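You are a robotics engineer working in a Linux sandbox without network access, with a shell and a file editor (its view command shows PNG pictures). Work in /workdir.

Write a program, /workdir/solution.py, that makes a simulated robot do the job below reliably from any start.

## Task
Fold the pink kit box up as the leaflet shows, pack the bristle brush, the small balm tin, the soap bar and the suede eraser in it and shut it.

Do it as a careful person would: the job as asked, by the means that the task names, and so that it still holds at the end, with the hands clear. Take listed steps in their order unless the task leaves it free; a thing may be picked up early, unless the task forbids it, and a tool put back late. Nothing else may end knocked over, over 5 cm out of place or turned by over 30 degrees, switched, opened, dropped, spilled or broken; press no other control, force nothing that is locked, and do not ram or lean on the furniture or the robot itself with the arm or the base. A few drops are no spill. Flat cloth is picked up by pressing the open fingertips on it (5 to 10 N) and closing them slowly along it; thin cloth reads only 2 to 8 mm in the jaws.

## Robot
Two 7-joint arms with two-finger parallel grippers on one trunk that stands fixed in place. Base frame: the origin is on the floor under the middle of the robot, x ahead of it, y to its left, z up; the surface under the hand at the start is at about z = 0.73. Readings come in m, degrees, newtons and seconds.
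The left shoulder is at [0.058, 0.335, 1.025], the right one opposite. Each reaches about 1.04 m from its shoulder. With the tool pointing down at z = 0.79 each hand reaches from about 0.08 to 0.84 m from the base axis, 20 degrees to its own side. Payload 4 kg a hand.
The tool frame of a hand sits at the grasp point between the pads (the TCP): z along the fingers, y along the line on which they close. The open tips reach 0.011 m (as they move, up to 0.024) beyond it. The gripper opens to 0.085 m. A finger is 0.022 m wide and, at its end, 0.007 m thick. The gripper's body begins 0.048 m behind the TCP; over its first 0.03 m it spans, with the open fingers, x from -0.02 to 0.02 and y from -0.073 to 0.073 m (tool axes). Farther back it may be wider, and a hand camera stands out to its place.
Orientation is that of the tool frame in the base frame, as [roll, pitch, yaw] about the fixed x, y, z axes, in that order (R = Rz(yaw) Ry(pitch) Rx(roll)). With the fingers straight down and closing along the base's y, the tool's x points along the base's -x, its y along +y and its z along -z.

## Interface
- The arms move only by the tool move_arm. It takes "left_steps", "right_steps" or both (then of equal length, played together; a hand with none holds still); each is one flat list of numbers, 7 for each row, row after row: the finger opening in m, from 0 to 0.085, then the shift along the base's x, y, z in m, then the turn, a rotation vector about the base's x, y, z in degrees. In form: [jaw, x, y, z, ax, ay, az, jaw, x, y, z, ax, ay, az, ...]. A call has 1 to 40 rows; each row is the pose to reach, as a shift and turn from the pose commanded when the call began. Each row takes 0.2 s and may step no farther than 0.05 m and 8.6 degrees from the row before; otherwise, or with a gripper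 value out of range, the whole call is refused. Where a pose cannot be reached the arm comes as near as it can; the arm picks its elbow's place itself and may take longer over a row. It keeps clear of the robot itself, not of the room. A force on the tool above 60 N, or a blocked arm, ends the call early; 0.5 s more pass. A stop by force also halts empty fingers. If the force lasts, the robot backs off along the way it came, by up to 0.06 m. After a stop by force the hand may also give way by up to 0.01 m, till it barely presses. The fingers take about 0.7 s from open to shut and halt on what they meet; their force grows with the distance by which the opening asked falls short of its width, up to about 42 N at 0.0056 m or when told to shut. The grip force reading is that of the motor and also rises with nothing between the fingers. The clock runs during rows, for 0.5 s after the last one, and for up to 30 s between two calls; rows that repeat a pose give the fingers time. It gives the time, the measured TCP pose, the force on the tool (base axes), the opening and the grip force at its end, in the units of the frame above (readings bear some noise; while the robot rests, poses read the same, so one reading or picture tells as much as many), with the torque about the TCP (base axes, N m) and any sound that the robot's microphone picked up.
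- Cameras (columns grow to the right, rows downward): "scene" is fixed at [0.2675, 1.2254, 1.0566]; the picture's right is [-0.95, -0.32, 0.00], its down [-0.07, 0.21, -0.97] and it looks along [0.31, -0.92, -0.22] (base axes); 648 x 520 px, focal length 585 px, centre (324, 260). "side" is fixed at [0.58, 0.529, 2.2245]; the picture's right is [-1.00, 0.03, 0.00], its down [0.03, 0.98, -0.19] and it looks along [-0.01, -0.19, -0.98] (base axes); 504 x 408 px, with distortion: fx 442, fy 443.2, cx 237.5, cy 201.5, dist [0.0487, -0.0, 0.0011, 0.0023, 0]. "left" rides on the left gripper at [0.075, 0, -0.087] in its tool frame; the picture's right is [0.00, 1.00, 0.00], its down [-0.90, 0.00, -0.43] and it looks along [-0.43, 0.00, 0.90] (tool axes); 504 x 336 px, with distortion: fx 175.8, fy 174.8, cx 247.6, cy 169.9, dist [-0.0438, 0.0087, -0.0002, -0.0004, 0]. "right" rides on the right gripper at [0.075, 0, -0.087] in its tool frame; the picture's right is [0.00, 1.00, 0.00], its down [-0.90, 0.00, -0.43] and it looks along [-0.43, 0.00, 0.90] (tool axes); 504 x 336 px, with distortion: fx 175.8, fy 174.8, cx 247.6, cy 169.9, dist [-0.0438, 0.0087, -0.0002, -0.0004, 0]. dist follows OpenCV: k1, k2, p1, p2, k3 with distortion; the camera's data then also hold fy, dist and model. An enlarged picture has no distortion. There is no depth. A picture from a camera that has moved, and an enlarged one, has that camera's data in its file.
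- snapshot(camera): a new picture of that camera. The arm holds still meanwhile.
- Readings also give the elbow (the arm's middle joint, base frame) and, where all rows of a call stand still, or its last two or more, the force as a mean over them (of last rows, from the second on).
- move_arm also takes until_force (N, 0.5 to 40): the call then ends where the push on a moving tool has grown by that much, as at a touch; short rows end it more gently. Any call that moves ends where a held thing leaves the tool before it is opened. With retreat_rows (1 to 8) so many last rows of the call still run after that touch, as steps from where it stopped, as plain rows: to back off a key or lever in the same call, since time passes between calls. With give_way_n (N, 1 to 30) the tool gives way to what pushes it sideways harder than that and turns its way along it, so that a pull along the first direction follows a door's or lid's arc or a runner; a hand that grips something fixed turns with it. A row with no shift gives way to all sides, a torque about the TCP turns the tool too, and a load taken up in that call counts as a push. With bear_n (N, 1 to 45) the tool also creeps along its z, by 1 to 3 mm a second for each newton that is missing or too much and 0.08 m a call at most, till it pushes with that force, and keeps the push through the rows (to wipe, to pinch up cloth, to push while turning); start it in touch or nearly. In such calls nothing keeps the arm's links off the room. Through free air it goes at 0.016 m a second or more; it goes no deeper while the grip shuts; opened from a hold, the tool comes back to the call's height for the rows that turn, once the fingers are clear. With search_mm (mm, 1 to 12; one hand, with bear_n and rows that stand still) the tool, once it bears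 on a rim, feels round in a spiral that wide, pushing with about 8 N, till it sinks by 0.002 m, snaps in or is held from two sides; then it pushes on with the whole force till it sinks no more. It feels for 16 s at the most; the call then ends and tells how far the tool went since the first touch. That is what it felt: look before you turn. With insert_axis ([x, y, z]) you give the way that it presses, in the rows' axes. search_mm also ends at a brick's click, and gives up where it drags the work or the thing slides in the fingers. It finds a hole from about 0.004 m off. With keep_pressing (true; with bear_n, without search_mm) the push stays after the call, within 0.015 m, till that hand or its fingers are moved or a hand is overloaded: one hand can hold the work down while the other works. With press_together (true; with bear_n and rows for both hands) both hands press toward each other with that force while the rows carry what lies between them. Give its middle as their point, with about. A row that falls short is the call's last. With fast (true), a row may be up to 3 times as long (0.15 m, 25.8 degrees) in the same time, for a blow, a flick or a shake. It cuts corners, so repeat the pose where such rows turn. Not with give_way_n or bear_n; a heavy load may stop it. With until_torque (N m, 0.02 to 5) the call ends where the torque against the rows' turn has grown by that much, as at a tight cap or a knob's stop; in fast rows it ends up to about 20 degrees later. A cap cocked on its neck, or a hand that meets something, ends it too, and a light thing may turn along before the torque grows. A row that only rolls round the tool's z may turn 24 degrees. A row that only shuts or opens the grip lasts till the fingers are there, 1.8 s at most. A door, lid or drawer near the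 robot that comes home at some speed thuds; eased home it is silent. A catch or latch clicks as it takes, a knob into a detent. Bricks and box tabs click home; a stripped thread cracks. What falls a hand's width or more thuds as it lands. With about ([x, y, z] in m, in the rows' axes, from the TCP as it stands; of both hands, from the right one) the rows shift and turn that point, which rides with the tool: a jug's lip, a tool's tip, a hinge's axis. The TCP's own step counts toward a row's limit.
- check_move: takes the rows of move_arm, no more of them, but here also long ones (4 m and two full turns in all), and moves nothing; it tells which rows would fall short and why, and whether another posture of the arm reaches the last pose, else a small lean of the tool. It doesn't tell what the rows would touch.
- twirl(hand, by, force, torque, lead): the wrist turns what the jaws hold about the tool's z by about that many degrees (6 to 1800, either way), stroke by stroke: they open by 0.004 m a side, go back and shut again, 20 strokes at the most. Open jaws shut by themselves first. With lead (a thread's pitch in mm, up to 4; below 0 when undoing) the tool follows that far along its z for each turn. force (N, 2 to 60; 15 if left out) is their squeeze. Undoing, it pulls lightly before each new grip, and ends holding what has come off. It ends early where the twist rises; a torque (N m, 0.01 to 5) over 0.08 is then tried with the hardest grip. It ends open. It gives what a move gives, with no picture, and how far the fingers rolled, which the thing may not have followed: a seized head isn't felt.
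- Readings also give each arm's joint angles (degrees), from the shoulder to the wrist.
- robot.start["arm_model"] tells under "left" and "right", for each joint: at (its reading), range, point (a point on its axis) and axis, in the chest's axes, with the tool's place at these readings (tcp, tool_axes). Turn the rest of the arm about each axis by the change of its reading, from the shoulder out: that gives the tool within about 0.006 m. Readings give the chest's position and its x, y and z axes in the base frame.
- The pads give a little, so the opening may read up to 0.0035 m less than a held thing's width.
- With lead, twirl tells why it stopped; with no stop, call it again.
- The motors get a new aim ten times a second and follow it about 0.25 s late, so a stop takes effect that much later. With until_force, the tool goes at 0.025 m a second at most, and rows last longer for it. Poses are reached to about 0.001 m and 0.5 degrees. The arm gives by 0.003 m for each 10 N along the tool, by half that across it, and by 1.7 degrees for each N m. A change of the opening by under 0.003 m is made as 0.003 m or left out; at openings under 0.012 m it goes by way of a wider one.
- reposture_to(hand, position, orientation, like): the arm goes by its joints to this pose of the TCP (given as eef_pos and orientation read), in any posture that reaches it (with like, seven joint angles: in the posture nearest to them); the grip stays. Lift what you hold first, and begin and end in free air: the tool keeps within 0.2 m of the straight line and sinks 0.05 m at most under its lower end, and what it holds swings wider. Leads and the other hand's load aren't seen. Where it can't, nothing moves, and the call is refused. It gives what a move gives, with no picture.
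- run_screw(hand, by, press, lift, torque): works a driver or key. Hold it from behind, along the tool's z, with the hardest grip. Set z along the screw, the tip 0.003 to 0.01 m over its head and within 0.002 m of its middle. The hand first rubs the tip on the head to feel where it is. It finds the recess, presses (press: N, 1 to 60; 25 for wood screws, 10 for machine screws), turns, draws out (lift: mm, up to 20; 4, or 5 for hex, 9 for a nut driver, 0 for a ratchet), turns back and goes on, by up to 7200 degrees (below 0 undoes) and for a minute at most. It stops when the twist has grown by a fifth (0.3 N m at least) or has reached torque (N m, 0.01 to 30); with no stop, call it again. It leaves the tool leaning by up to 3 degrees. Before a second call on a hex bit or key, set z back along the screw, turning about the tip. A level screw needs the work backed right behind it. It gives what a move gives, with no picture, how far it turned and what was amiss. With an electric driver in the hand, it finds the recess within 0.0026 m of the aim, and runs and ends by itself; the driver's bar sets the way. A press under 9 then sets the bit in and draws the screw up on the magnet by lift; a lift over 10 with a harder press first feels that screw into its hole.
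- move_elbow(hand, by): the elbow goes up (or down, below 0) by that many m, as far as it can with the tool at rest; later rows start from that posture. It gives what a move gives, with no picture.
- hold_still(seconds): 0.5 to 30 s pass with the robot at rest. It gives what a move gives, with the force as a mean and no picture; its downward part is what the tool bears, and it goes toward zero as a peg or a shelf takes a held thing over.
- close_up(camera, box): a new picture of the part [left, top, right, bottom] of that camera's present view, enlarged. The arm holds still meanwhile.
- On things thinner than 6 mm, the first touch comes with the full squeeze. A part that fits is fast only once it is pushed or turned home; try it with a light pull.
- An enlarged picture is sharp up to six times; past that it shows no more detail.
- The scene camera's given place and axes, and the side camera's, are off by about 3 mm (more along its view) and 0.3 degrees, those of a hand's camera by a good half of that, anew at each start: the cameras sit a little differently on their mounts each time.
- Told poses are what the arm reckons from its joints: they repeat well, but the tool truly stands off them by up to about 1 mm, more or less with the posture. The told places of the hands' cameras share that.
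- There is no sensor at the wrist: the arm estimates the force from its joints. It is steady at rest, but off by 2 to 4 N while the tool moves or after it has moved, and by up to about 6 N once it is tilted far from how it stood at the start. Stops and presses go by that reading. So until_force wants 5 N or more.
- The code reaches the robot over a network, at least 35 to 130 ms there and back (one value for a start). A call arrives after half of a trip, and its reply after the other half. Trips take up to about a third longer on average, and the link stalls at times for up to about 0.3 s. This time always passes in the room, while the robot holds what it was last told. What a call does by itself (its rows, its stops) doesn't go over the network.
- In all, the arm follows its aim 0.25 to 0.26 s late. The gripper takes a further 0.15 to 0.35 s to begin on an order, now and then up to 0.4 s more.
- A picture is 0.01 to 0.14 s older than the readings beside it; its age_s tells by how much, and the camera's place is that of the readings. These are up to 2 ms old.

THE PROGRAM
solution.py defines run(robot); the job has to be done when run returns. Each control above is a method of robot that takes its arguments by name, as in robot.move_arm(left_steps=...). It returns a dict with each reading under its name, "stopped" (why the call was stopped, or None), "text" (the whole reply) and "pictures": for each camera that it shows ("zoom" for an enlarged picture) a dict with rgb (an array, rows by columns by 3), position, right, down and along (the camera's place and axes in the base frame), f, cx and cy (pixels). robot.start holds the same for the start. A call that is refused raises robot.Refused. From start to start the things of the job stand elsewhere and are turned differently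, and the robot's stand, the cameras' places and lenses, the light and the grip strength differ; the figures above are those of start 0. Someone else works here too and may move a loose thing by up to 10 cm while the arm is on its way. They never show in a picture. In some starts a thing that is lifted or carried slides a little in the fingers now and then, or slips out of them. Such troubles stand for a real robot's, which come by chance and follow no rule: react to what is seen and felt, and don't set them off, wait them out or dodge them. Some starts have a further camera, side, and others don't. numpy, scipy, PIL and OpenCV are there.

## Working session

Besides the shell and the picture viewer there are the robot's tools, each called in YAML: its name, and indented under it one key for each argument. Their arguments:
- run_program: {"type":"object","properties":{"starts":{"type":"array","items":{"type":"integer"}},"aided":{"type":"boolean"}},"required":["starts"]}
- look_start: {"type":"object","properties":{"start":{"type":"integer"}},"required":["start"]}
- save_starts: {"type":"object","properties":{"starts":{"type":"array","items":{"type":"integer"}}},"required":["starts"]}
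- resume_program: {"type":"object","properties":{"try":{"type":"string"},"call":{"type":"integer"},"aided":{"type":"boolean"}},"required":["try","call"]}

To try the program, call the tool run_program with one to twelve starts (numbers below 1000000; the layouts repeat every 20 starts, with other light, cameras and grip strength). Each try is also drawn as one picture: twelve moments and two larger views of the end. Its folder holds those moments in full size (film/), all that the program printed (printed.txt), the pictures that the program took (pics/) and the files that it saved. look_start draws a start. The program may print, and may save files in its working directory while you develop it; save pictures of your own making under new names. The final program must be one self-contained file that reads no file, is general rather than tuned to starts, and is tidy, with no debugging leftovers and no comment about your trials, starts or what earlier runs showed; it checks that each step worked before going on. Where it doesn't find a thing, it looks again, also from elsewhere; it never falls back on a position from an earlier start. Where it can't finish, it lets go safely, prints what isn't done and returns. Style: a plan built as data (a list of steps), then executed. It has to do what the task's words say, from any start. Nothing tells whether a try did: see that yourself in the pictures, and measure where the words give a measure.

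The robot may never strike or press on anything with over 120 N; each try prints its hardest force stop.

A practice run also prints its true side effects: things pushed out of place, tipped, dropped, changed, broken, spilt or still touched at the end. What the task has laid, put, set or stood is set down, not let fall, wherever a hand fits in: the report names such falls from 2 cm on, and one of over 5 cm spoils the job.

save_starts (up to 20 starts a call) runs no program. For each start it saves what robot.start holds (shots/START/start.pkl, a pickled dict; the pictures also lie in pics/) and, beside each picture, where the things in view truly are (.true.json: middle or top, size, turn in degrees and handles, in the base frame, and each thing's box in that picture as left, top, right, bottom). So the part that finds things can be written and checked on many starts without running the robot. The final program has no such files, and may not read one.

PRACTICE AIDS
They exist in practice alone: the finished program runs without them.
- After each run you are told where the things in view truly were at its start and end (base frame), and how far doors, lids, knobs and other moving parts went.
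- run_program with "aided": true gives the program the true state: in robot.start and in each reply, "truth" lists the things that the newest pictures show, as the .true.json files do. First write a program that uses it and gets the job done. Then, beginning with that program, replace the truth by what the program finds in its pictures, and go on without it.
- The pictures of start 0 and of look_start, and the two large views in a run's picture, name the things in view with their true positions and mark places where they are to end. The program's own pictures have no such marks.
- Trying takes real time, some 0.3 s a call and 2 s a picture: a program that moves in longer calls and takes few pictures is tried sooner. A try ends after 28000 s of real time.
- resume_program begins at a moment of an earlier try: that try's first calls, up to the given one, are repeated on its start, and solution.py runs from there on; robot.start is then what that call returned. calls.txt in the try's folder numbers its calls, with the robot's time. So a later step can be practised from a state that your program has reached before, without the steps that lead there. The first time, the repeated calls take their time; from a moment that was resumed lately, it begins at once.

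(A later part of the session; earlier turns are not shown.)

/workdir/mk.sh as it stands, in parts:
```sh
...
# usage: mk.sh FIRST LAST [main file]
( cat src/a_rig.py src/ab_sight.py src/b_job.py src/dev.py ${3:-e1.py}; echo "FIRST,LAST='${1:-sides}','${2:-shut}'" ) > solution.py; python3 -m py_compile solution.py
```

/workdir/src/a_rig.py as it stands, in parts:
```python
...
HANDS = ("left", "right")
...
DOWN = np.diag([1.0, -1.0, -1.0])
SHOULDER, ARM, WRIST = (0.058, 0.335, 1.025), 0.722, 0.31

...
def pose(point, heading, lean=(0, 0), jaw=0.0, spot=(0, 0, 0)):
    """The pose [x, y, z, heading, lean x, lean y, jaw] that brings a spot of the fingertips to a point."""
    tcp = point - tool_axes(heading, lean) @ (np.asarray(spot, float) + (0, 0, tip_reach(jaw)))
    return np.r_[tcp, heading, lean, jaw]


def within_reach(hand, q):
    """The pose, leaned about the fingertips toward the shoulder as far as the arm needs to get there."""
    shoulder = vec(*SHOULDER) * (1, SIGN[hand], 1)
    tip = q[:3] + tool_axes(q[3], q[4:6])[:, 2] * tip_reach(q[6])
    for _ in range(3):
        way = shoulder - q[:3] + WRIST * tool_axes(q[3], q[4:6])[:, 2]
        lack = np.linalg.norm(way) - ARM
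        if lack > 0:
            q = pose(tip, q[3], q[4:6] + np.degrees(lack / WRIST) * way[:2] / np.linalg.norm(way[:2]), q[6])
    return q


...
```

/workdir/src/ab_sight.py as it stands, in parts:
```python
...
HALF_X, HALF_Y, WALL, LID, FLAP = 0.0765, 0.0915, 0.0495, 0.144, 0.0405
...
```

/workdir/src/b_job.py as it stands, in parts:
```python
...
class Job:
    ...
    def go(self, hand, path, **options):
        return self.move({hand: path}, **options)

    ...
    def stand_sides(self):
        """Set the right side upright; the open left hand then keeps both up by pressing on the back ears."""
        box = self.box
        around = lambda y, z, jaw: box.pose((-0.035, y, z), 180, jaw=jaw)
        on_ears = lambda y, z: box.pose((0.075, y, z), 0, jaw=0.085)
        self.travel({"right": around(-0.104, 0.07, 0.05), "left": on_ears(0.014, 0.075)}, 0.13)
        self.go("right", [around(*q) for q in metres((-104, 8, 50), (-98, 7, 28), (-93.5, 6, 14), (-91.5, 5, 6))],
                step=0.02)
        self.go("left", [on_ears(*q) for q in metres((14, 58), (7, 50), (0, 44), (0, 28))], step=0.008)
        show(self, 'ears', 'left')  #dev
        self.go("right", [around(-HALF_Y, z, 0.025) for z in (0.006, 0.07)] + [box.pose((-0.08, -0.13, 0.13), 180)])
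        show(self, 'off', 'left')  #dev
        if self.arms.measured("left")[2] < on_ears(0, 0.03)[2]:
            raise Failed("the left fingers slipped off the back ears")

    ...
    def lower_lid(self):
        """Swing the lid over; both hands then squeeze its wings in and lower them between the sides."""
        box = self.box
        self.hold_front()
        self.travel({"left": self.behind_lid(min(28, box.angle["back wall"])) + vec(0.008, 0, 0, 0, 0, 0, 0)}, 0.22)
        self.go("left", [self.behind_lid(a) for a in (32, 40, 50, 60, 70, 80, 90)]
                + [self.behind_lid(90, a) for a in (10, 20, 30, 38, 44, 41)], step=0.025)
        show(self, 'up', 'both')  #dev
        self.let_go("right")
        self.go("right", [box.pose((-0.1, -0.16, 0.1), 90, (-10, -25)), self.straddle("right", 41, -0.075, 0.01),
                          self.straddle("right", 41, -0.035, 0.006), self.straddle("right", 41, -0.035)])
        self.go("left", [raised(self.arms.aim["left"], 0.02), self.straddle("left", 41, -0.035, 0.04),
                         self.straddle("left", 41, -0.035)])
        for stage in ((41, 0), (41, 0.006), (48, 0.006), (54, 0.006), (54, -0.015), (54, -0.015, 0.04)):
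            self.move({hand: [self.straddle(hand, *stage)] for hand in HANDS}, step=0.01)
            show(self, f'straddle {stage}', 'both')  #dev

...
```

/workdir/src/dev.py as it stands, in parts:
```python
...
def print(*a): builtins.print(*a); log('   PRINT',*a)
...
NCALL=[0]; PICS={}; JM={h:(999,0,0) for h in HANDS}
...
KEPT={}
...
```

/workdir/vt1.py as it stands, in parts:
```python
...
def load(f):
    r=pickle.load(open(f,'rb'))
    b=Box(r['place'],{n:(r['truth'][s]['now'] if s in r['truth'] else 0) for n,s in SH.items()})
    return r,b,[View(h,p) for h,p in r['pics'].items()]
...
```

```bash
cd /workdir && cat src/dev.py; cat mk.py; cat sl.sh; ls shots | head -80; ls runs | tail -30
```

```text
# ---------------------------------------------------------------- development helpers
import time, pickle, base64, builtins
np.set_printoptions(precision=1, suppress=True, linewidth=200)
SHORT={'left side':'sL','right side':'sR','left front ear':'feL','right front ear':'feR','left back ear':'beL','right back ear':'beR','front wall':'fw','wall top':'top','inner wall':'in','back wall':'bw','lid':'lid','left wing':'wL','right wing':'wR','flap':'flap'}
TRUTH={}
LOG=open('log.txt','w')
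def log(*a): builtins.print(*a,file=LOG,flush=True)
def print(*a): builtins.print(*a); log('   PRINT',*a)
_call=Arms.call
NCALL=[0]; PICS={}; JM={h:(999,0,0) for h in HANDS}
def note(r):
    if r.get('truth'): TRUTH['fresh']=set()
    for t in r.get('truth') or []:
        n=t['name'].replace('pink kit box ','').replace('lid wing','wing').replace('lid flap','flap'); n=SHORT.get(n,n); TRUTH[n]=t; TRUTH['fresh'].add(n)
def call(self,name,**a):
    r=_call(self,name,**a); old=TRUTH.get('fresh',set()); note(r); NCALL[0]+=1
    for h in HANDS:
        j=self.state[h+'_joint angles']; JM[h]=(min(JM[h][0],j[5]),max(JM[h][1],abs(j[6])),max(JM[h][2],abs(j[4])))
    if name=='snapshot':
        PICS[a['camera']]=r['pictures'][a['camera']]
        if TRUTH: TRUTH['fresh']|=old
    if r.get('stopped') and 'as much as was asked' not in r['stopped']: log('   STOP',NCALL[0],r['stopped'].replace('stopped in ','')[:90])
    for l in r['text'].split('\n'):
        if name=='move_arm' and l.strip() and not re.match(r'time|left_|right_|chest|left joints|right joints|stopped in|stops so|truth',l): log('   NOTE',NCALL[0],l.replace('approached as far as the arm can','')[:160])
    return r
Arms.call=call
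def show(job,tag,hand=None,quiet=False):
    a=job.arms; o=f"[{NCALL[0]}] {tag}: "
    if TRUTH and not quiet:
        b=TRUTH['pink kit box']; hide=('feL','feR','sL','sR','fw','in') if TRUTH.get('fw',{}).get('now',0)>85 and TRUTH.get('wR',{}).get('now',0)>20 else [k for k in ('feL','feR','beL','beR') if 83<TRUTH.get(k,{}).get('now',0)<94]
        o+=' '.join(f"{k}{'' if k in TRUTH['fresh'] else '?'}={TRUTH[k]['now']:.0f}" for k in SHORT.values() if k in TRUTH and abs(TRUTH[k]['now'])>1.4 and k not in hide)
        o+=f" box {b['centre'][0]*1000:.0f},{b['centre'][1]*1000:.0f},{b['yaw']+90:.0f}"+(f" tilt {b['tilt']}" if b['tilt'] else '')
    for h in ([hand] if hand in HANDS else HANDS if hand else []):
        o+=f" |{h[0]} z{(a.measured(h)[2]-TABLE-tip_reach(a.width(h)))*1000:.0f} e"+','.join(f"{v:.0f}" for v in (a.measured(h)-a.aim[h])[:3]*1000)+' F'+','.join(f"{v:.0f}" for v in a.force(h))
    if tag in ('guide',): o+=' J '+' '.join(h[0]+','.join(f"{a.state[h+'_joint angles'][k]:.0f}" for k in (2,4,5,6)) for h in HANDS)
    log(o)
def true_place():
    b=TRUTH['pink kit box']; F=TRUTH['fresh']; P=[(0,0)]; Q=[b['centre'][:2]]
    flat=lambda *ks: all(k in TRUTH and abs(TRUTH[k]['now'])<2.5 for k in ks)
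    for k,p,ok in (('sL',(0,.0915),1),('sR',(0,-.0915),1),('fw',(-.0765,0),1),('bw',(.0765,0),1),('lid',(.126,0),flat('bw')),('flap',(.27,0),flat('bw','lid'))):
        if ok and k in F: P.append(p); Q.append(TRUTH[k]['pivot'][:2])
    for k in ('lid','flap'):
        if k in F and 'bw' in F and 'lid' in F and not flat('bw'):
            w,l=TRUTH['bw']['now'],TRUTH['lid']['now']
            P.append((.0765+.0495*cos(w)+(.144*cos(w+l) if k=='flap' else 0),0)); Q.append(TRUTH[k]['pivot'][:2])
    P,Q=np.array(P),np.array(Q); p,q=P-P.mean(0),Q-Q.mean(0)
    S=(p*p).sum(); y0=b['yaw']+90
    yaw=np.degrees(np.arctan2((p[:,0]*q[:,1]-p[:,1]*q[:,0]).sum(),(p*q).sum())) if S>0.004 else y0
    w=S/(np.degrees(.0003)**2); yaw=(yaw*w+y0/.09)/(w+1/.09)
    return np.r_[Q.mean(0)-turn((0,0,1),yaw)[:2,:2]@P.mean(0),yaw]
NREC=[0]; LASTANG={}
def record(job,tag,*more):
    NREC[0]+=1; b=job.box; aided='pink kit box' in TRUTH
    pickle.dump(dict(pics=dict(PICS),truth=dict(TRUTH),place=true_place() if aided else b.place,est=(b.place,b.angle),mounts=job.sight.mounts,table=job.table,more=[tuple(m) if isinstance(m,Seen) else m for m in more]),open(f'rec_{NREC[0]:02d}_{tag}.pkl','wb')); PICS.clear()
    if tag in ('seek','hover'):
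        n,p=more; o='none' if p is UNSEEN else f'{p.place*1000} yaw {p.yaw:.0f} len {p.length*1000:.0f} f{p.fault:.2f}'
        if p is not UNSEEN and n in TRUTH: o+=f" err {(p.place-TRUTH[n]['centre'][:2])*1000} {(p.yaw-TRUTH[n]['yaw']+90)%180-90:.0f}"
        return log(f'[{NCALL[0]}] {tag} {n}',o)
    o=f"[{NCALL[0]}] == {tag} {' '.join(more)} t={job.arms.state['time']:.0f} {b.place*(1000,1000,1)} m{job.sight.share[0]:.2f} "
    o+=' '.join(f"{SHORT[k]}={v:.0f}"+(f"/{TRUTH[SHORT[k]]['now']:.0f}" if SHORT[k] in TRUTH else '') for k,v in b.angle.items() if v!=LASTANG.get(k,0)); LASTANG.update(b.angle)
    if 'leaflet' in TRUTH['fresh'] if aided else 0: o+=f" LEAF {TRUTH['leaflet']['centre'][:2]}"
    if aided: o+=f" err {(b.place-true_place())*(1000,1000,1)}"
    o+=' J '+' '.join(h[0]+','.join(f'{v:.0f}' for v in JM[h]) for h in HANDS); JM.update({h:(999,0,0) for h in HANDS})
    log(o)
KEPT={}
def keep(job,left):
    KEPT[(round(job.arms.state['time'],1),round(job.arms.state['left_eef_pos'][1],2))]=dict(call=NCALL[0],left=len(left),place=job.box.place,angle=job.box.angle,mounts=job.sight.mounts,table=job.table,aim=dict(job.arms.aim),packed=list(job.packed))
    pickle.dump(KEPT,open('kept.pkl','wb'))
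    return len(PLAN)-len(left)>=LAST
_init=Arms.__init__
def init(self,robot):
    robot.start.setdefault('arm_model',{'left':{'axis':[[0,0,-1]]*7},'right':{'axis':[[0,0,1]]*7}}); note(robot.start); _init(self,robot)
Arms.__init__=init
def begin(job,left):
    st=job.arms.state
    if st['time']<0.1: return left
    K=pickle.loads(base64.b64decode(STATES))
    k=K[min(K,key=lambda k:abs(k[0]-st['time'])+50*abs(k[1]-st['left_eef_pos'][1]))]
    job.box=Box(k['place'],k['angle']); job.sight.mounts=k['mounts']; job.table=k['table']; job.packed=k.get('packed',[]); LASTANG.update(k['angle'])
    exact=min(abs(k_[0]-st['time']) for k_ in K if K[k_] is k)<0.5; left=left[len(left)-k['left']:]
    job.arms.aim=k['aim'] if exact else {h:np.r_[job.arms.measured(h,k['aim'][h][3])[:6],k['aim'][h][6]] for h in HANDS}
    job.look({} if exact else {n:u for n,(_,u,_) in left[0].folds.items()}); return left
#!/usr/bin/env python3
"""mk.py final | mk.py LAST [run dirs with kept.pkl] [extra.py]"""
import sys,re,pickle,base64,py_compile
src=''.join(open('src/'+f).read() for f in ('a_rig.py','ab_sight.py','b_job.py'))
if sys.argv[1]=='final':
    src=''.join(l for l in src.splitlines(True) if not l.rstrip().endswith('#dev'))
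    src=src.replace('          job.find_blank()','        job.find_blank()')
else:
    K={}
    for d in sys.argv[2:]:
        if not d.endswith('.py'): K.update(pickle.load(open(d+'/kept.pkl','rb')))
    src+=open('src/dev.py').read()+f"LAST={sys.argv[1]}\nSTATES={base64.b64encode(pickle.dumps(K))!r}\n"
    for d in sys.argv[2:]:
        if d.endswith('.py'): src+=open(d).read()
open('solution.py','w').write(src); py_compile.compile('solution.py',doraise=True)
#!/bin/bash
sed 's/sL=8. sR=8. //; s/fw?*=[0-9]* //; s/top?*=[0-9]* //; s/in?*=9. //; s/be[LR]?*=9. //g' runs/$1/log.txt | grep -v 'NOTE.*heard' | grep -E "${2:-.}" | cut -c1-${3:-165}
0
1
10
11
112
12
13
132
14
15
16
17
18
19
2
209
226
229
249
269
3
4
5
52
6
7
8
9
084_start151
084_start154
084_start155
084_start158
085_start210
085_start211
085_start212
085_start213
085_start214
085_start215
085_start216
085_start217
085_start218
085_start219
086_start158
087_start158
088_start158
089_start220
089_start221
089_start222
089_start223
089_start224
089_start225
089_start226
089_start227
089_start228
089_start229
090_start223
090_start226
090_start229
```

```bash
cd /workdir && ./mk.py final && python3 - <<'E'
import pickle,glob,numpy as np
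np.set_printoptions(precision=3,suppress=True,linewidth=200)
for s in sorted(int(d.split('/')[1]) for d in glob.glob('shots/*')):
    st=pickle.load(open(f'shots/{s}/start.pkl','rb'))
    print(s, np.round(st['left_joint angles']), st['left_elbow'], np.round(st['right_joint angles']), st['right_elbow'])
st=pickle.load(open('shots/0/start.pkl','rb'))
print(st['arm_model'])
E
cat runs/090_start229/log.txt | tail -20 | cut -c1-220; cat runs/090_start226/log.txt | tail -14 | cut -c1-220
```

```text
0 [-18.  24. -42.  90.  17.  72. 153.] [0.2191, 0.388, 1.41] [-19.  30. -54.  81.  24.  81. 144.] [0.2512, -0.4032, 1.3931]
1 [  0.  30. -34.  78.  17.  76. 146.] [0.269, 0.336, 1.3901] [-11.  32. -49.  81.  24.  78. 142.] [0.274, -0.381, 1.3839]
2 [-14.  21. -37.  83.  13.  80. 157.] [0.2041, 0.3731, 1.4178] [ -5.  34. -43.  82.  24.  73. 140.] [0.293, -0.356, 1.3741]
3 [  2.  31. -29.  84.  16.  69. 147.] [0.2759, 0.33, 1.3859] [  29.   26.   51.   88.  -20.   75. -156.] [0.23, -0.245, 1.4]
4 [  3.  29. -28.  81.  14.  73. 149.] [0.264, 0.327, 1.3931] [-29.  40. -60.  80.  34.  79. 149.] [0.2871, -0.467, 1.352]
5 [ 14.  20. -22.  80.   7.  82. 144.] [0.1971, 0.3031, 1.4221] [  21.   43.   64.   75.  -38.   84. -140.] [0.3361, -0.233, 1.3272]
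6 [  8.  34. -31.  71.  17.  79. 142.] [0.2929, 0.303, 1.3742] [  39.   33.   83.   91.  -33.   85. -134.] [0.251, -0.1909, 1.373]
7 [-12.  26. -36.  90.  16.  69. 152.] [0.2349, 0.3721, 1.4049] [-16.  32. -49.  89.  25.  71. 142.] [0.269, -0.397, 1.3839]
8 [  5.  30. -28.  75.  14.  78. 148.] [0.266, 0.3179, 1.3921] [-28.  34. -59.  82.  29.  80. 149.] [0.2592, -0.447, 1.3769]
9 [  27.   28.   47.   91.  -21.   71. -156.] [0.2409, 0.244, 1.3951] [  3.  22. -37.  83.  13.  80. 140.] [0.2109, -0.329, 1.4181]
10 [ -9.  26. -36.  87.  16.  72. 151.] [0.2401, 0.3649, 1.404] [-28.  43. -63.  80.  38.  79. 145.] [0.3051, -0.4719, 1.3369]
11 [-22.  32. -56.  90.  27.  73. 142.] [0.26, 0.419, 1.3839] [-24.  27. -54.  88.  22.  76. 148.] [0.2281, -0.413, 1.4009]
12 [ -2.  31. -36.  80.  18.  74. 145.] [0.2749, 0.344, 1.3859] [-36.  39. -64.  84.  36.  79. 150.] [0.2692, -0.49, 1.354]
13 [ -6.  28. -34.  87.  16.  70. 149.] [0.255, 0.3571, 1.3971] [-27.  42. -62.  79.  37.  80. 146.] [0.3048, -0.4661, 1.3391]
14 [ 23.  29. -18.  85.  10.  68. 137.] [0.2481, 0.2549, 1.3939] [-41.  36. -83.  88.  35.  87. 138.] [0.2337, -0.496, 1.3709]
15 [ -5.  32. -45.  75.  22.  81. 142.] [0.2781, 0.3571, 1.3829] [-26.  33. -67.  81.  30.  86. 140.] [0.257, -0.4339, 1.3819]
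16 [-13.  27. -46.  79.  19.  82. 148.] [0.2431, 0.3809, 1.4001] [-20.  29. -50.  90.  23.  72. 146.] [0.2449, -0.4049, 1.395]
17 [ -6.  25. -33.  80.  14.  79. 152.] [0.232, 0.354, 1.408] [-26.  33. -67.  81.  30.  86. 140.] [0.2571, -0.4339, 1.3821]
18 [  7.  21. -30.  85.  11.  77. 142.] [0.206, 0.3188, 1.419] [-35.  39. -65.  82.  36.  82. 150.] [0.2699, -0.4871, 1.3539]
19 [ -0.  18. -36.  87.  11.  78. 144.] [0.1889, 0.3379, 1.4249] [-14.  33. -50.  87.  26.  72. 141.] [0.275, -0.3939, 1.381]
52 [ -2.  31. -40.  74.  19.  82. 144.] [0.2709, 0.346, 1.3891] [-21.  36. -54.  81.  29.  77. 146.] [0.286, -0.425, 1.367]
112 [ -0.  23. -43.  83.  16.  80. 137.] [0.2219, 0.338, 1.4131] [-39.  39. -82.  92.  39.  84. 134.] [0.2569, -0.5021, 1.3548]
132 [  4.  33. -30.  81.  17.  70. 144.] [0.2893, 0.3198, 1.3781] [  35.   28.   64.   83.  -25.   84. -151.] [0.2279, -0.2219, 1.3949]
209 [ -8.  21. -29.  84.  10.  78. 159.] [0.2043, 0.356, 1.4189] [ 11.  22. -29.  78.  10.  83. 141.] [0.2101, -0.3079, 1.4171]
226 [ 39.  18.  -6.  85.   2.  77. 134.] [0.1662, 0.2509, 1.424] [-36.  39. -66.  83.  36.  80. 150.] [0.2672, -0.4932, 1.354]
229 [ -2.  21. -22.  81.   8.  80. 159.] [0.207, 0.3408, 1.4188] [-16.  31. -51.  85.  24.  76. 143.] [0.263, -0.3951, 1.388]
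249 [-28.  36. -66.  80.  33.  85. 143.] [0.271, 0.4529, 1.3679] [  7.  34. -33.  70.  18.  80. 141.] [0.2941, -0.307, 1.374]
269 [  29.   28.   46.   84.  -20.   77. -161.] [0.239, 0.2411, 1.395] [  3.  33. -36.  72.  19.  82. 143.] [0.284, -0.3241, 1.381]
{'left': {'at': [-17.81, 24.25, -41.65, 90.35, 16.71, 71.79, 153.37], 'range': [[-175.0, 175.0], [-126.0, 126.0], [-175.0, 175.0], [2.0, 145.0], [-175.0, 175.0], [-117.0, 117.0], [-175.0, 175.0]], 'point': [[0.06, 0.33, -0.1284], [0.0584, 0.3351, 0.0], [0.1387, 0.3676, 0.1918], [0.2188, 0.3883, 0.3854], [0.3936, 0.294, 0.322], [0.4835, 0.2488, 0.2889], [0.4834, 0.2486, 0.1214]], 'axis': [[0.0, 0.0, -1.0], [-0.3058, 0.9521, 0.0], [0.3911, 0.1256, 0.9117], [0.3485, 0.8967, -0.273], [0.8494, -0.4252, -0.3125], [0.4477, 0.8942, 0.0001], [0.0001, 0.0001, -1.0]], 'slides': [False, False, False, False, False, False, False], 'tcp': [0.4834, 0.2487, -0.0206], 'tool_axes': [[-1.0, -0.0005, -0.0001], [-0.0005, 1.0, 0.0001], [0.0001, 0.0001, -1.0]]}, 'right': {'at': [-18.56, 29.68, -54.38, 81.36, 24.02, 81.06, 144.11], 'range': [[-175.0, 175.0], [-126.0, 126.0], [-175.0, 175.0], [2.0, 145.0], [-175.0, 175.0], [-117.0, 117.0], [-175.0, 175.0]], 'point': [[0.06, -0.33, -0.1284], [0.0583, -0.3351, 0.0], [0.155, -0.3743, 0.1828], [0.2507, -0.4025, 0.3681], [0.4145, -0.2769, 0.3385], [0.4992, -0.2154, 0.3221], [0.4991, -0.2151, 0.1546]], 'axis': [[0.0, 0.0, 1.0], [0.3184, 0.948, 0.0], [-0.4694, 0.1577, -0.8688], [-0.4841, 0.7769, 0.4026], [-0.8006, -0.5789, 0.1546], [-0.5859, 0.8104, 0.0004], [-0.0004, -0.0008, 1.0]], 'slides': [False, False, False, False, False, False, False], 'tcp': [0.4992, -0.215, 0.0126], 'tool_axes': [[-1.0, 0.0003, -0.0004], [0.0003, 1.0, 0.0008], [0.0004, 0.0008, -1.0]]}}
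   PRINT roll the front wall over the ears and lock it: out of reach
[107] == lock_front  t=204 [566.9 266.5  -1.4] m0.98 fw=38/37 top=-2/1 in=25/23 sL=72/70 sR=72/71 err [ 0.5  0.8 -0. ] J l53,62,33 r73,129,29
   PRINT roll the front wall over the ears and lock it: the front wall stands at 38 degrees, the wall top stands at -2 degrees, the inner wall stands at 25 degrees, the left side stands at 72 degrees, the right side stan
[110] ears: sL=92 sR=92 fw=36 in=23 box 566,268,-1 |l z38 e3,-1,9 F-2,-0,13
   NOTE 111 right hand out of reach, : row 3 (row 3: the arm would meet the other arm; short by 0.013 m and 0.0 degrees)
   PRINT roll the front wall over the ears and lock it: out of reach
[116] == lock_front  t=238 [566.2 269.2  -1.3] m0.98 fw=37/36 top=3/1 in=21/23 sL=71/70 sR=71/71 err [ 0.3  0.9 -0.1] J l53,62,33 r74,130,35
   PRINT roll the front wall over the ears and lock it: the front wall stands at 37 degrees, the wall top stands at 3 degrees, the inner wall stands at 21 degrees, the left side stands at 71 degrees, the right side stand
[119] ears: sL=92 sR=92 beL=80 fw=36 in=23 box 565,271,-1 |l z38 e4,-1,9 F-1,0,13
   NOTE 120 right hand out of reach, : row 3 (row 3: the arm would meet the other arm; short by 0.012 m and 0.0 degrees)
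   PRINT roll the front wall over the ears and lock it: out of reach
[125] == lock_front  t=272 [565.9 272.   -1.2] m0.98 fw=36/36 top=4/1 in=19/23 sL=71/70 sR=71/71 err [0.8 0.6 0. ] J l52,62,32 r76,132,40
   PRINT roll the front wall over the ears and lock it: the front wall stands at 36 degrees, the wall top stands at 4 degrees, the inner wall stands at 19 degrees, the left side stands at 71 degrees, the right side stand
[128] ears: sL=92 sR=92 beL=78 beR=82 fw=36 in=23 box 566,273,-1 |l z39 e3,-0,9 F-0,0,13
   NOTE 129 right hand out of reach, : row 3 (row 3: the arm would meet the other arm; short by 0.011 m and 0.0 degrees)
   PRINT roll the front wall over the ears and lock it: out of reach
   STOP 130 row 6 (left hand): the held thing left the tool; the commanded pose is now the measured on
[135] == lock_front  t=307 [566.7 274.6  -1. ] m0.98 fw=36/36 top=6/1 in=17/23 sL=71/70 sR=71/71 err [0.8 1.2 0.1] J l53,63,31 r78,133,43
   PRINT roll the front wall over the ears and lock it: the front wall stands at 36 degrees, the wall top stands at 6 degrees, the inner wall stands at 17 degrees, the left side stands at 71 degrees, the right side stand
   PRINT Stopped: the front wall stands at 36 degrees, the wall top stands at 6 degrees, the inner wall stands at 17 degrees, the left side stands at 71 degrees, the right side stands at 71 degrees. Not done: roll the fr
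   PRINT lower the lid with its wings inside: the back wall stands at 41 degrees, the lid stands at 19 degrees
[328] guide: beL?=93 beR=90 top=83 bw?=42 lid?=18 wL=46 wR?=47 flap=91 box 400,52,0 |r z52 e-1,1,6 F-3,-2,15 J l46,-34,64,-78 r-66,86,72,40
[330] up: beL?=93 beR?=90 top=83 bw?=42 lid=40 wL=46 wR=47 flap=91 box 400,53,0 |l z145 e-1,-0,0 F-1,1,0 |r z52 e-1,1,6 F-3,-2,14
   NOTE 332 right hand out of reach, : row 14 (row 14: joint 4 at its end (1 is at the shoulder); short by 0.005 m and 3.0 degrees)
   PRINT lower the lid with its wings inside: out of reach
[337] == lower_lid  t=650 [399.5  53.3   0. ] m0.86 bw=40/42 lid=20/18 wL=46/46 wR=48/47 err [-0.   0.5  0.2] J l55,78,35 r44,134,96
   PRINT lower the lid with its wings inside: the back wall stands at 40 degrees, the lid stands at 20 degrees
[342] guide: beL?=93 beR=90 top=83 bw?=42 lid?=18 wL=46 wR?=47 flap=91 box 400,53,0 |r z52 e0,3,7 F-2,3,16 J l48,-35,65,-78 r-67,86,73,41
[344] up: beL?=93 beR?=90 top=83 bw?=42 lid=41 wL=46 wR=47 flap=91 box 400,53,0 |l z145 e-1,-0,-0 F1,-1,0 |r z53 e0,3,8 F-2,3,15
   NOTE 346 right hand out of reach, : row 15 (row 15: joint 4 at its end (1 is at the shoulder); short by 0.01 m and 7.0 degrees)
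   PRINT lower the lid with its wings inside: out of reach
[351] == lower_lid  t=688 [398.7  53.3   0.1] m0.86 bw=41/42 lid=19/18 wL=45/46 wR=47/47 err [0.  0.6 0.1] J l55,78,36 r41,133,95
   PRINT lower the lid with its wings inside: the back wall stands at 41 degrees, the lid stands at 19 degrees
   PRINT Stopped: the back wall stands at 41 degrees, the lid stands at 19 degrees. Not done: lower the lid with its wings inside; shut the lid with its flap tucked in; press the front wall home.
```

```bash
cd /workdir && ls runs/090_start229 | head -30; sed -n 95,104p runs/090_start229/calls.txt | cut -c1-300; grep -h "would meet\|at its end\|out of reach," runs/0[5-9]*/log.txt | sed 's/NOTE [0-9]*//' | cut -c1-150 | sort | uniq -c | sort -rn | head -40; grep -l "would meet" runs/*/log.txt
```

```text
calls.txt
film
film.png
kept.pkl
log.txt
pics
printed.txt
rec_01_flat.pkl
rec_02_raise_side.pkl
rec_03_raise_side.pkl
rec_04_fold_ears.pkl
rec_05_fold_ears.pkl
rec_06_lift_front.pkl
rec_07_lock_front.pkl
rec_08_lock_front.pkl
rec_09_lock_front.pkl
rec_10_lock_front.pkl
solution.py
95 169.6 s move_arm
96 174.7 s move_arm
97 174.7 s snapshot
98 174.8 s snapshot
99 183.6 s move_arm
100 185.6 s move_arm
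101 187.9 s move_arm
102 190.2 s move_arm
103 193.1 s move_arm
104 195.8 s move_arm
      3     right hand out of reach, : row 15 (row 15: joint 4 at its end (1 is at the shoulder); short by 0.01 m and 7.0 degrees)
      2     right hand out of reach, : row 3 (row 3: the arm would meet the other arm; short by 0.012 m and 0.0 degrees)
      2     right hand out of reach, : row 1 (row 1: joint 6, 7 at its end (1 is at the shoulder); short by 0.007 m and 8.0 degrees)
      1 left hand out of reach, approached as far as the arm can: row 1
      1     right hand out of reach, : row 3 (row 3: the arm would meet the other arm; short by 0.013 m and 0.0 degrees)
      1     right hand out of reach, : row 3 (row 3: the arm would meet the other arm; short by 0.011 m and 0.0 degrees)
      1     right hand out of reach, : row 3 (row 3: joint 6, 7 at its end (1 is at the shoulder); short by 0.008 m and 10.0 degrees)
      1     right hand out of reach, : row 2 (row 2: joint 6, 7 at its end (1 is at the shoulder); short by 0.015 m and 3.0 degrees)
      1     right hand out of reach, : row 18 (row 18: joint 6, 7 at its end (1 is at the shoulder); short by 0.006 m and 7.0 degrees)
      1     right hand out of reach, : row 14 (row 14: joint 4 at its end (1 is at the shoulder); short by 0.005 m and 3.0 degrees)
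      1     right hand out of reach, : row 1 (row 1: joint 6, 7 at its end (1 is at the shoulder); short by 0.006 m and 8.0 degrees)
runs/041_start9/log.txt
runs/047_start11/log.txt
runs/047_start7/log.txt
runs/090_start229/log.txt
```

```bash
cd /workdir && for f in runs/08[59]_*/log.txt; do echo -n "$f "; grep "== flat\|== draw_near" $f | sed 's/.*t=[0-9]* //; s/ m[01].*//' | tr '\n' ' '; echo; done; grep "==" runs/089_start229/log.txt | head -8 | sed 's/.* == //; s/\[.*J/ J/' ; echo; for r in runs/*start209 runs/*start149 runs/*start129 runs/*start169; do echo $r; grep "==" $r/log.txt | head -8 | sed 's/.* == //; s/m[01]\..*J/ J/'; done
```

```text
runs/08[59]_*/log.txt 

runs/077_start209
runs/081_start149
flat  t=22 [560.9 262.1  -1.9]  J l64,85,14 r69,126,30
raise_side right t=49 [562.  263.3  -1.3]  J l43,75,24 r62,132,27
raise_side left t=74 [564.1 265.3  -1.2]  J l39,83,14 r44,125,36
fold_ears right t=111 [564.1 266.   -1.2]  J l45,75,24 r59,135,27
fold_ears left t=146 [564.5 266.3  -1.2]  J l30,86,14 r46,125,36
lift_front  t=177 [565.5 267.1  -1.8]  J l57,75,14 r40,124,25
lock_front  t=235 [565.2 268.   -2.4]  J l36,73,16 r36,124,40
draw_near  t=249 [439.3 273.8  -2.3]  J l17,66,16 r74,120,38
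runs/074_start129
flat  t=22 [560.9 261.7  -2.3]  J l68,168,36 r74,136,21
raise_side right t=52 [561.5 262.2  -1.9]  J l45,72,29 r60,135,18
raise_side left t=79 [563.9 265.8  -1.9]  J l39,79,18 r41,128,24
fold_ears right t=113 [564.1 266.4  -1.8]  J l47,72,29 r57,140,17
fold_ears left t=151 [564.2 266.8  -1.8]  J l30,82,18 r44,127,25
lift_front  t=184 [564.4 267.4  -2.2]  J l57,71,18 r40,127,16
lock_front  t=259 [563.9 267.4  -2.7]  J l36,69,21 r36,124,31
draw_near  t=274 [439.2 272.4  -2.8]  J l17,62,19 r70,124,30
runs/076_start129
flat  t=24 [560.  262.3  -2.2]  J l66,81,19 r70,125,31
raise_side right t=51 [561.1 261.8  -1.7]  J l45,71,32 r62,132,28
raise_side left t=78 [563.2 264.6  -1.7]  J l40,76,19 r45,124,39
fold_ears right t=114 [563.5 265.2  -1.7]  J l48,70,32 r59,136,27
fold_ears left t=151 [564.  265.   -1.7]  J l30,81,21 r46,124,38
lift_front  t=184 [565.  265.9  -2.3]  J l56,70,20 r40,125,25
lock_front  t=243 [567.8 265.1  -3.2]  J l35,68,22 r36,124,41
draw_near  t=261 [439.  272.4  -3.3]  J l17,61,20 r73,120,39
runs/082_start169
flat  t=23 [560.6 262.5  -2. ]  J l66,80,20 r67,128,23
raise_side right t=53 [562.3 264.2  -1.1]  J l46,70,34 r61,134,19
raise_side left t=80 [564.5 266.3  -1. ]  J l40,76,21 r43,126,28
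fold_ears right t=113 [564.6 266.4  -1. ]  J l48,70,35 r58,139,18
fold_ears right t=141 [564.6 266.7  -1. ]  J l48,71,34 r61,134,19
fold_ears left t=178 [565.3 267.5  -1. ]  J l30,80,22 r44,126,26
lift_front  t=210 [566.6 268.8  -1.6]  J l57,70,21 r40,126,17
lock_front  t=268 [567.2 267.   -1.9]  J l35,68,23 r36,123,32grep: runs/08[59]_*/log.txt: No such file or directory
grep: runs/089_start229/log.txt: No such file or directory
grep: runs/077_start209/log.txt: No such file or directory
```

```bash
cd /workdir && python3 - <<'E'
import re
p='src/a_rig.py'; s=open(p).read()
s=s.replace("SHOULDER, ARM, WRIST = (0.058, 0.335, 1.025), 0.722, 0.31","SHOULDER, ARM, WRIST = (0.058, 0.335, 1.025), (0.27, 0.722), 0.31")
s=s.replace('''    """The pose, leaned about the fingertips toward the shoulder as far as the arm needs to get there."""''','''    """The pose, leaned about the fingertips so that the wrist is neither too near the shoulder nor too far off."""''')
s=s.replace('''        lack = np.linalg.norm(way) - ARM
        if lack > 0:
''','''        lack = np.linalg.norm(way) - np.clip(np.linalg.norm(way), *ARM)
        if lack:
''')
open(p,'w').write(s)
p='src/dev.py'; s=open(p).read()
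s=s.replace("NCALL=[0];","TRACE=[]; NCALL=[0];")
s=s.replace("    for h in HANDS:\n        j=self.state","    if name!='snapshot': TRACE.append((NCALL[0],name,a,dict(self.aim),{k:v for k,v in r.items() if k not in ('pictures','truth')}))\n    for h in HANDS:\n        j=self.state")
s=s.replace("    pickle.dump(KEPT,open('kept.pkl','wb'))","    pickle.dump(KEPT,open('kept.pkl','wb')); pickle.dump(({k:v for k,v in job.arms.robot.start.items() if k not in ('pictures','truth')},TRACE),open('trace.pkl','wb'))")
open(p,'w').write(s)
p='src/b_job.py'; s=open(p).read()
s=s.replace("box.pose((-0.1, -0.16, 0.1), 90, (-10, -25))","box.pose((-0.1, -0.16, 0.1), 90, (0, -25))")
s=s.replace('''        self.go("right", [around(-HALF_Y, z, 0.025) for z in (0.006, 0.07)] + [box.pose((-0.08, -0.13, 0.13), 180)])
''','''        self.go("right", [around(-HALF_Y, 0.006, 0.025), around(-HALF_Y, 0.07, 0.025),
                          box.pose((-0.08, -0.13, 0.13), 180, (0, -10))])
''')
s=s.replace("around = lambda y, z, jaw: box.pose((-0.035, y, z), 180, jaw=jaw)","around = lambda y, z, jaw: box.pose((-0.035, y, z), 180, (0, -10 if z > WALL else 0), jaw)")
open(p,'w').write(s)
E
sed -n 1,110p src/ab_sight.py
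```

```text
# ---------------------------------------------------------------- the things

TABLE, BOARD, CARD = 0.73, 0.009, 0.003
HALF_X, HALF_Y, WALL, LID, FLAP = 0.0765, 0.0915, 0.0495, 0.144, 0.0405

# size: length, width and height; patch: the coloured part of the top; spot, heading: how it goes into the box
Good = namedtuple("Good", "size patch spot heading")
GOODS = {
    "bristle brush": Good((0.082, 0.028, 0.021), (0.082, 0.029), (0.031, 0.033), -90),
    "small balm tin": Good((0.05, 0.05, 0.018), (0.041, 0.04), (-0.024, 0.038), 0),
    "soap bar": Good((0.062, 0.04, 0.018), (0.063, 0.041), (-0.021, -0.04), -90),
    "suede eraser": Good((0.054, 0.028, 0.017), (0.055, 0.029), (0.032, -0.047), -90),
}


def is_round(name):
    return GOODS[name].size[0] == GOODS[name].size[1]


def mirrored(half):
    return half + [(x, -y) for x, y in half[::-1]]


def cut_blank():
    """{panel: (parent, outline)}, drawn in mm with x toward the lid. Each outline closes along its crease."""
    panels = {
        "base": (None, mirrored([(-76.5, 91.5), (76.5, 91.5)])),
        "front wall": ("base", mirrored([(-76.5, 93), (-125, 93)])),
        "wall top": ("front wall", mirrored([(-125, 90), (-132, 90)])),
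        "inner wall": ("wall top", mirrored([(-132, 89), (-179.5, 86), (-179.5, 67), (-182.5, 65), (-182.5, 35),
                                             (-179.5, 33)])),
        "back wall": ("base", mirrored([(76.5, 92), (126, 92)])),
        "lid": ("back wall", mirrored([(126, 87), (270, 87)])),
        "flap": ("lid", mirrored([(270, 82), (310, 70.5)])),
    }
    for hand, s in SIGN.items():
        for name, parent, outline in (
            ("side", "base", [(-73.5, 91.5), (-73.5, 140.5), (73.5, 140.5), (73.5, 91.5)]),
            ("front ear", hand + " side", [(-73.5, 94.5), (-132.5, 94.5), (-132.5, 129), (-113, 139), (-73.5, 139)]),
            ("back ear", hand + " side", [(73.5, 94), (130.5, 94), (130.5, 129), (110, 139), (73.5, 139)]),
            ("wing", "lid", [(130, 87), (140, 104), (157, 118), (178, 128), (246.5, 128), (263, 87)]),
        ):
            panels[f"{hand} {name}"] = (parent, [(x, s * y) for x, y in outline])
    return {name: (parent, np.c_[np.array(outline) / 1000, np.full(len(outline), CARD / 2)])
            for name, (parent, outline) in panels.items()}


PANELS = cut_blank()
FOLDS = [name for name in PANELS if name != "base"]
CREASES = {("front wall", 2), ("wall top", 2), ("back wall", 2), ("lid", 1), ("lid", 2), ("lid", 3),
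           *((hand + " side", edge) for hand in HANDS for edge in (1, 3))}
CORNERS = np.array(mirrored([(-0.069, 0.09), (0.072, 0.09)]))
WALLS = np.linspace(CORNERS, np.roll(CORNERS, 1, axis=0), 40).reshape(-1, 2)
SLOT = np.array([(-72.5, 32, 3), (-68, 32, 3), (-68, 68, 3), (-72.5, 68, 3)]) / 1000


class Box:
    """Where the blank lies (x, y, yaw) and how far each of its panels is folded."""

    def __init__(self, place, angle=None):
        self.place = vec(*place)
        self.angle = dict.fromkeys(FOLDS, 0.0) if angle is None else dict(angle)
        self.axes = turn((0, 0, 1), self.place[2])

    def point(self, x, y, z):
        return vec(*self.place[:2], TABLE) + self.axes @ vec(x, y, z)

    def local(self, x, y):
        return (vec(x, y) - self.place[:2]) @ self.axes[:2, :2]

    def pose(self, point, heading, lean=(0, 0), jaw=0.0, spot=(0, 0, 0)):
        """A hand's pose, given in the box's axes."""
        return pose(self.point(*point), heading + self.place[2], self.axes[:2, :2] @ lean, jaw, spot)

    def contains(self, place):
        return np.all(abs(self.local(*place)) < (HALF_X, HALF_Y))

    def walls(self):
        """Points (x, y) all round the inside of the tray's walls."""
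        return WALLS @ self.axes[:2, :2].T + self.place[:2]

    def shapes(self):
        """{panel: (outline, normal)} and the outlines of the slots, in the base frame."""
        frames = {"base": (self.axes, self.point(0, 0, 0))}
        for name in FOLDS:
            parent, outline = PANELS[name]
            axes, origin = frames[parent]
            crease = outline[-1] - outline[0]
            crease *= np.sign(np.cross(crease, outline[1] - outline[0])[2]) / np.linalg.norm(crease)
            folded = axes @ turn(crease, self.angle[name])
            frames[name] = folded, origin + (axes - folded) @ outline[0]
        panels = {name: (PANELS[name][1] @ axes.T + origin, axes[:, 2]) for name, (axes, origin) in frames.items()}
        return panels, [SLOT * (1, s, 1) @ self.axes.T + self.point(0, 0, 0) for s in (1, -1)]


# ---------------------------------------------------------------- sight

# Colours are the pinkness and the warmth of log RGB, as against the table; shade hardly changes them.
COLOUR_AXES = np.float32([(1, -1.7, 0.7), (0.5, 0.5, -1)])
COLOUR_SPREAD = np.float32([0.05, 0.09])
COLOURS = {"table": (0, 0), "board": (-0.02, 0.33), "card": (0.37, 0.18), "bristle brush": (0.15, 0.29),
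           "small balm tin": (-0.26, 0.08), "soap bar": (-0.27, 0.66), "suede eraser": (0.09, -0.31)}
CUT_EDGE = 100
# fault: how much a patch differs in size from the top of the good that lies flat
Seen = namedtuple("Seen", "fault place yaw length")
FLAT, UNSEEN = 0.35, Seen(1.5, None, 0, 0)
# What the gripper hides from its own camera, as (down, right) over the focal length
SHUT_FINGERS = mirrored([(0.06, 0.11), (0.28, 0.18), (0.29, 0.47), (1.2, 1.8)])
```

```bash
cd /workdir && ./mk.py 99
```

```text
(no output)
```

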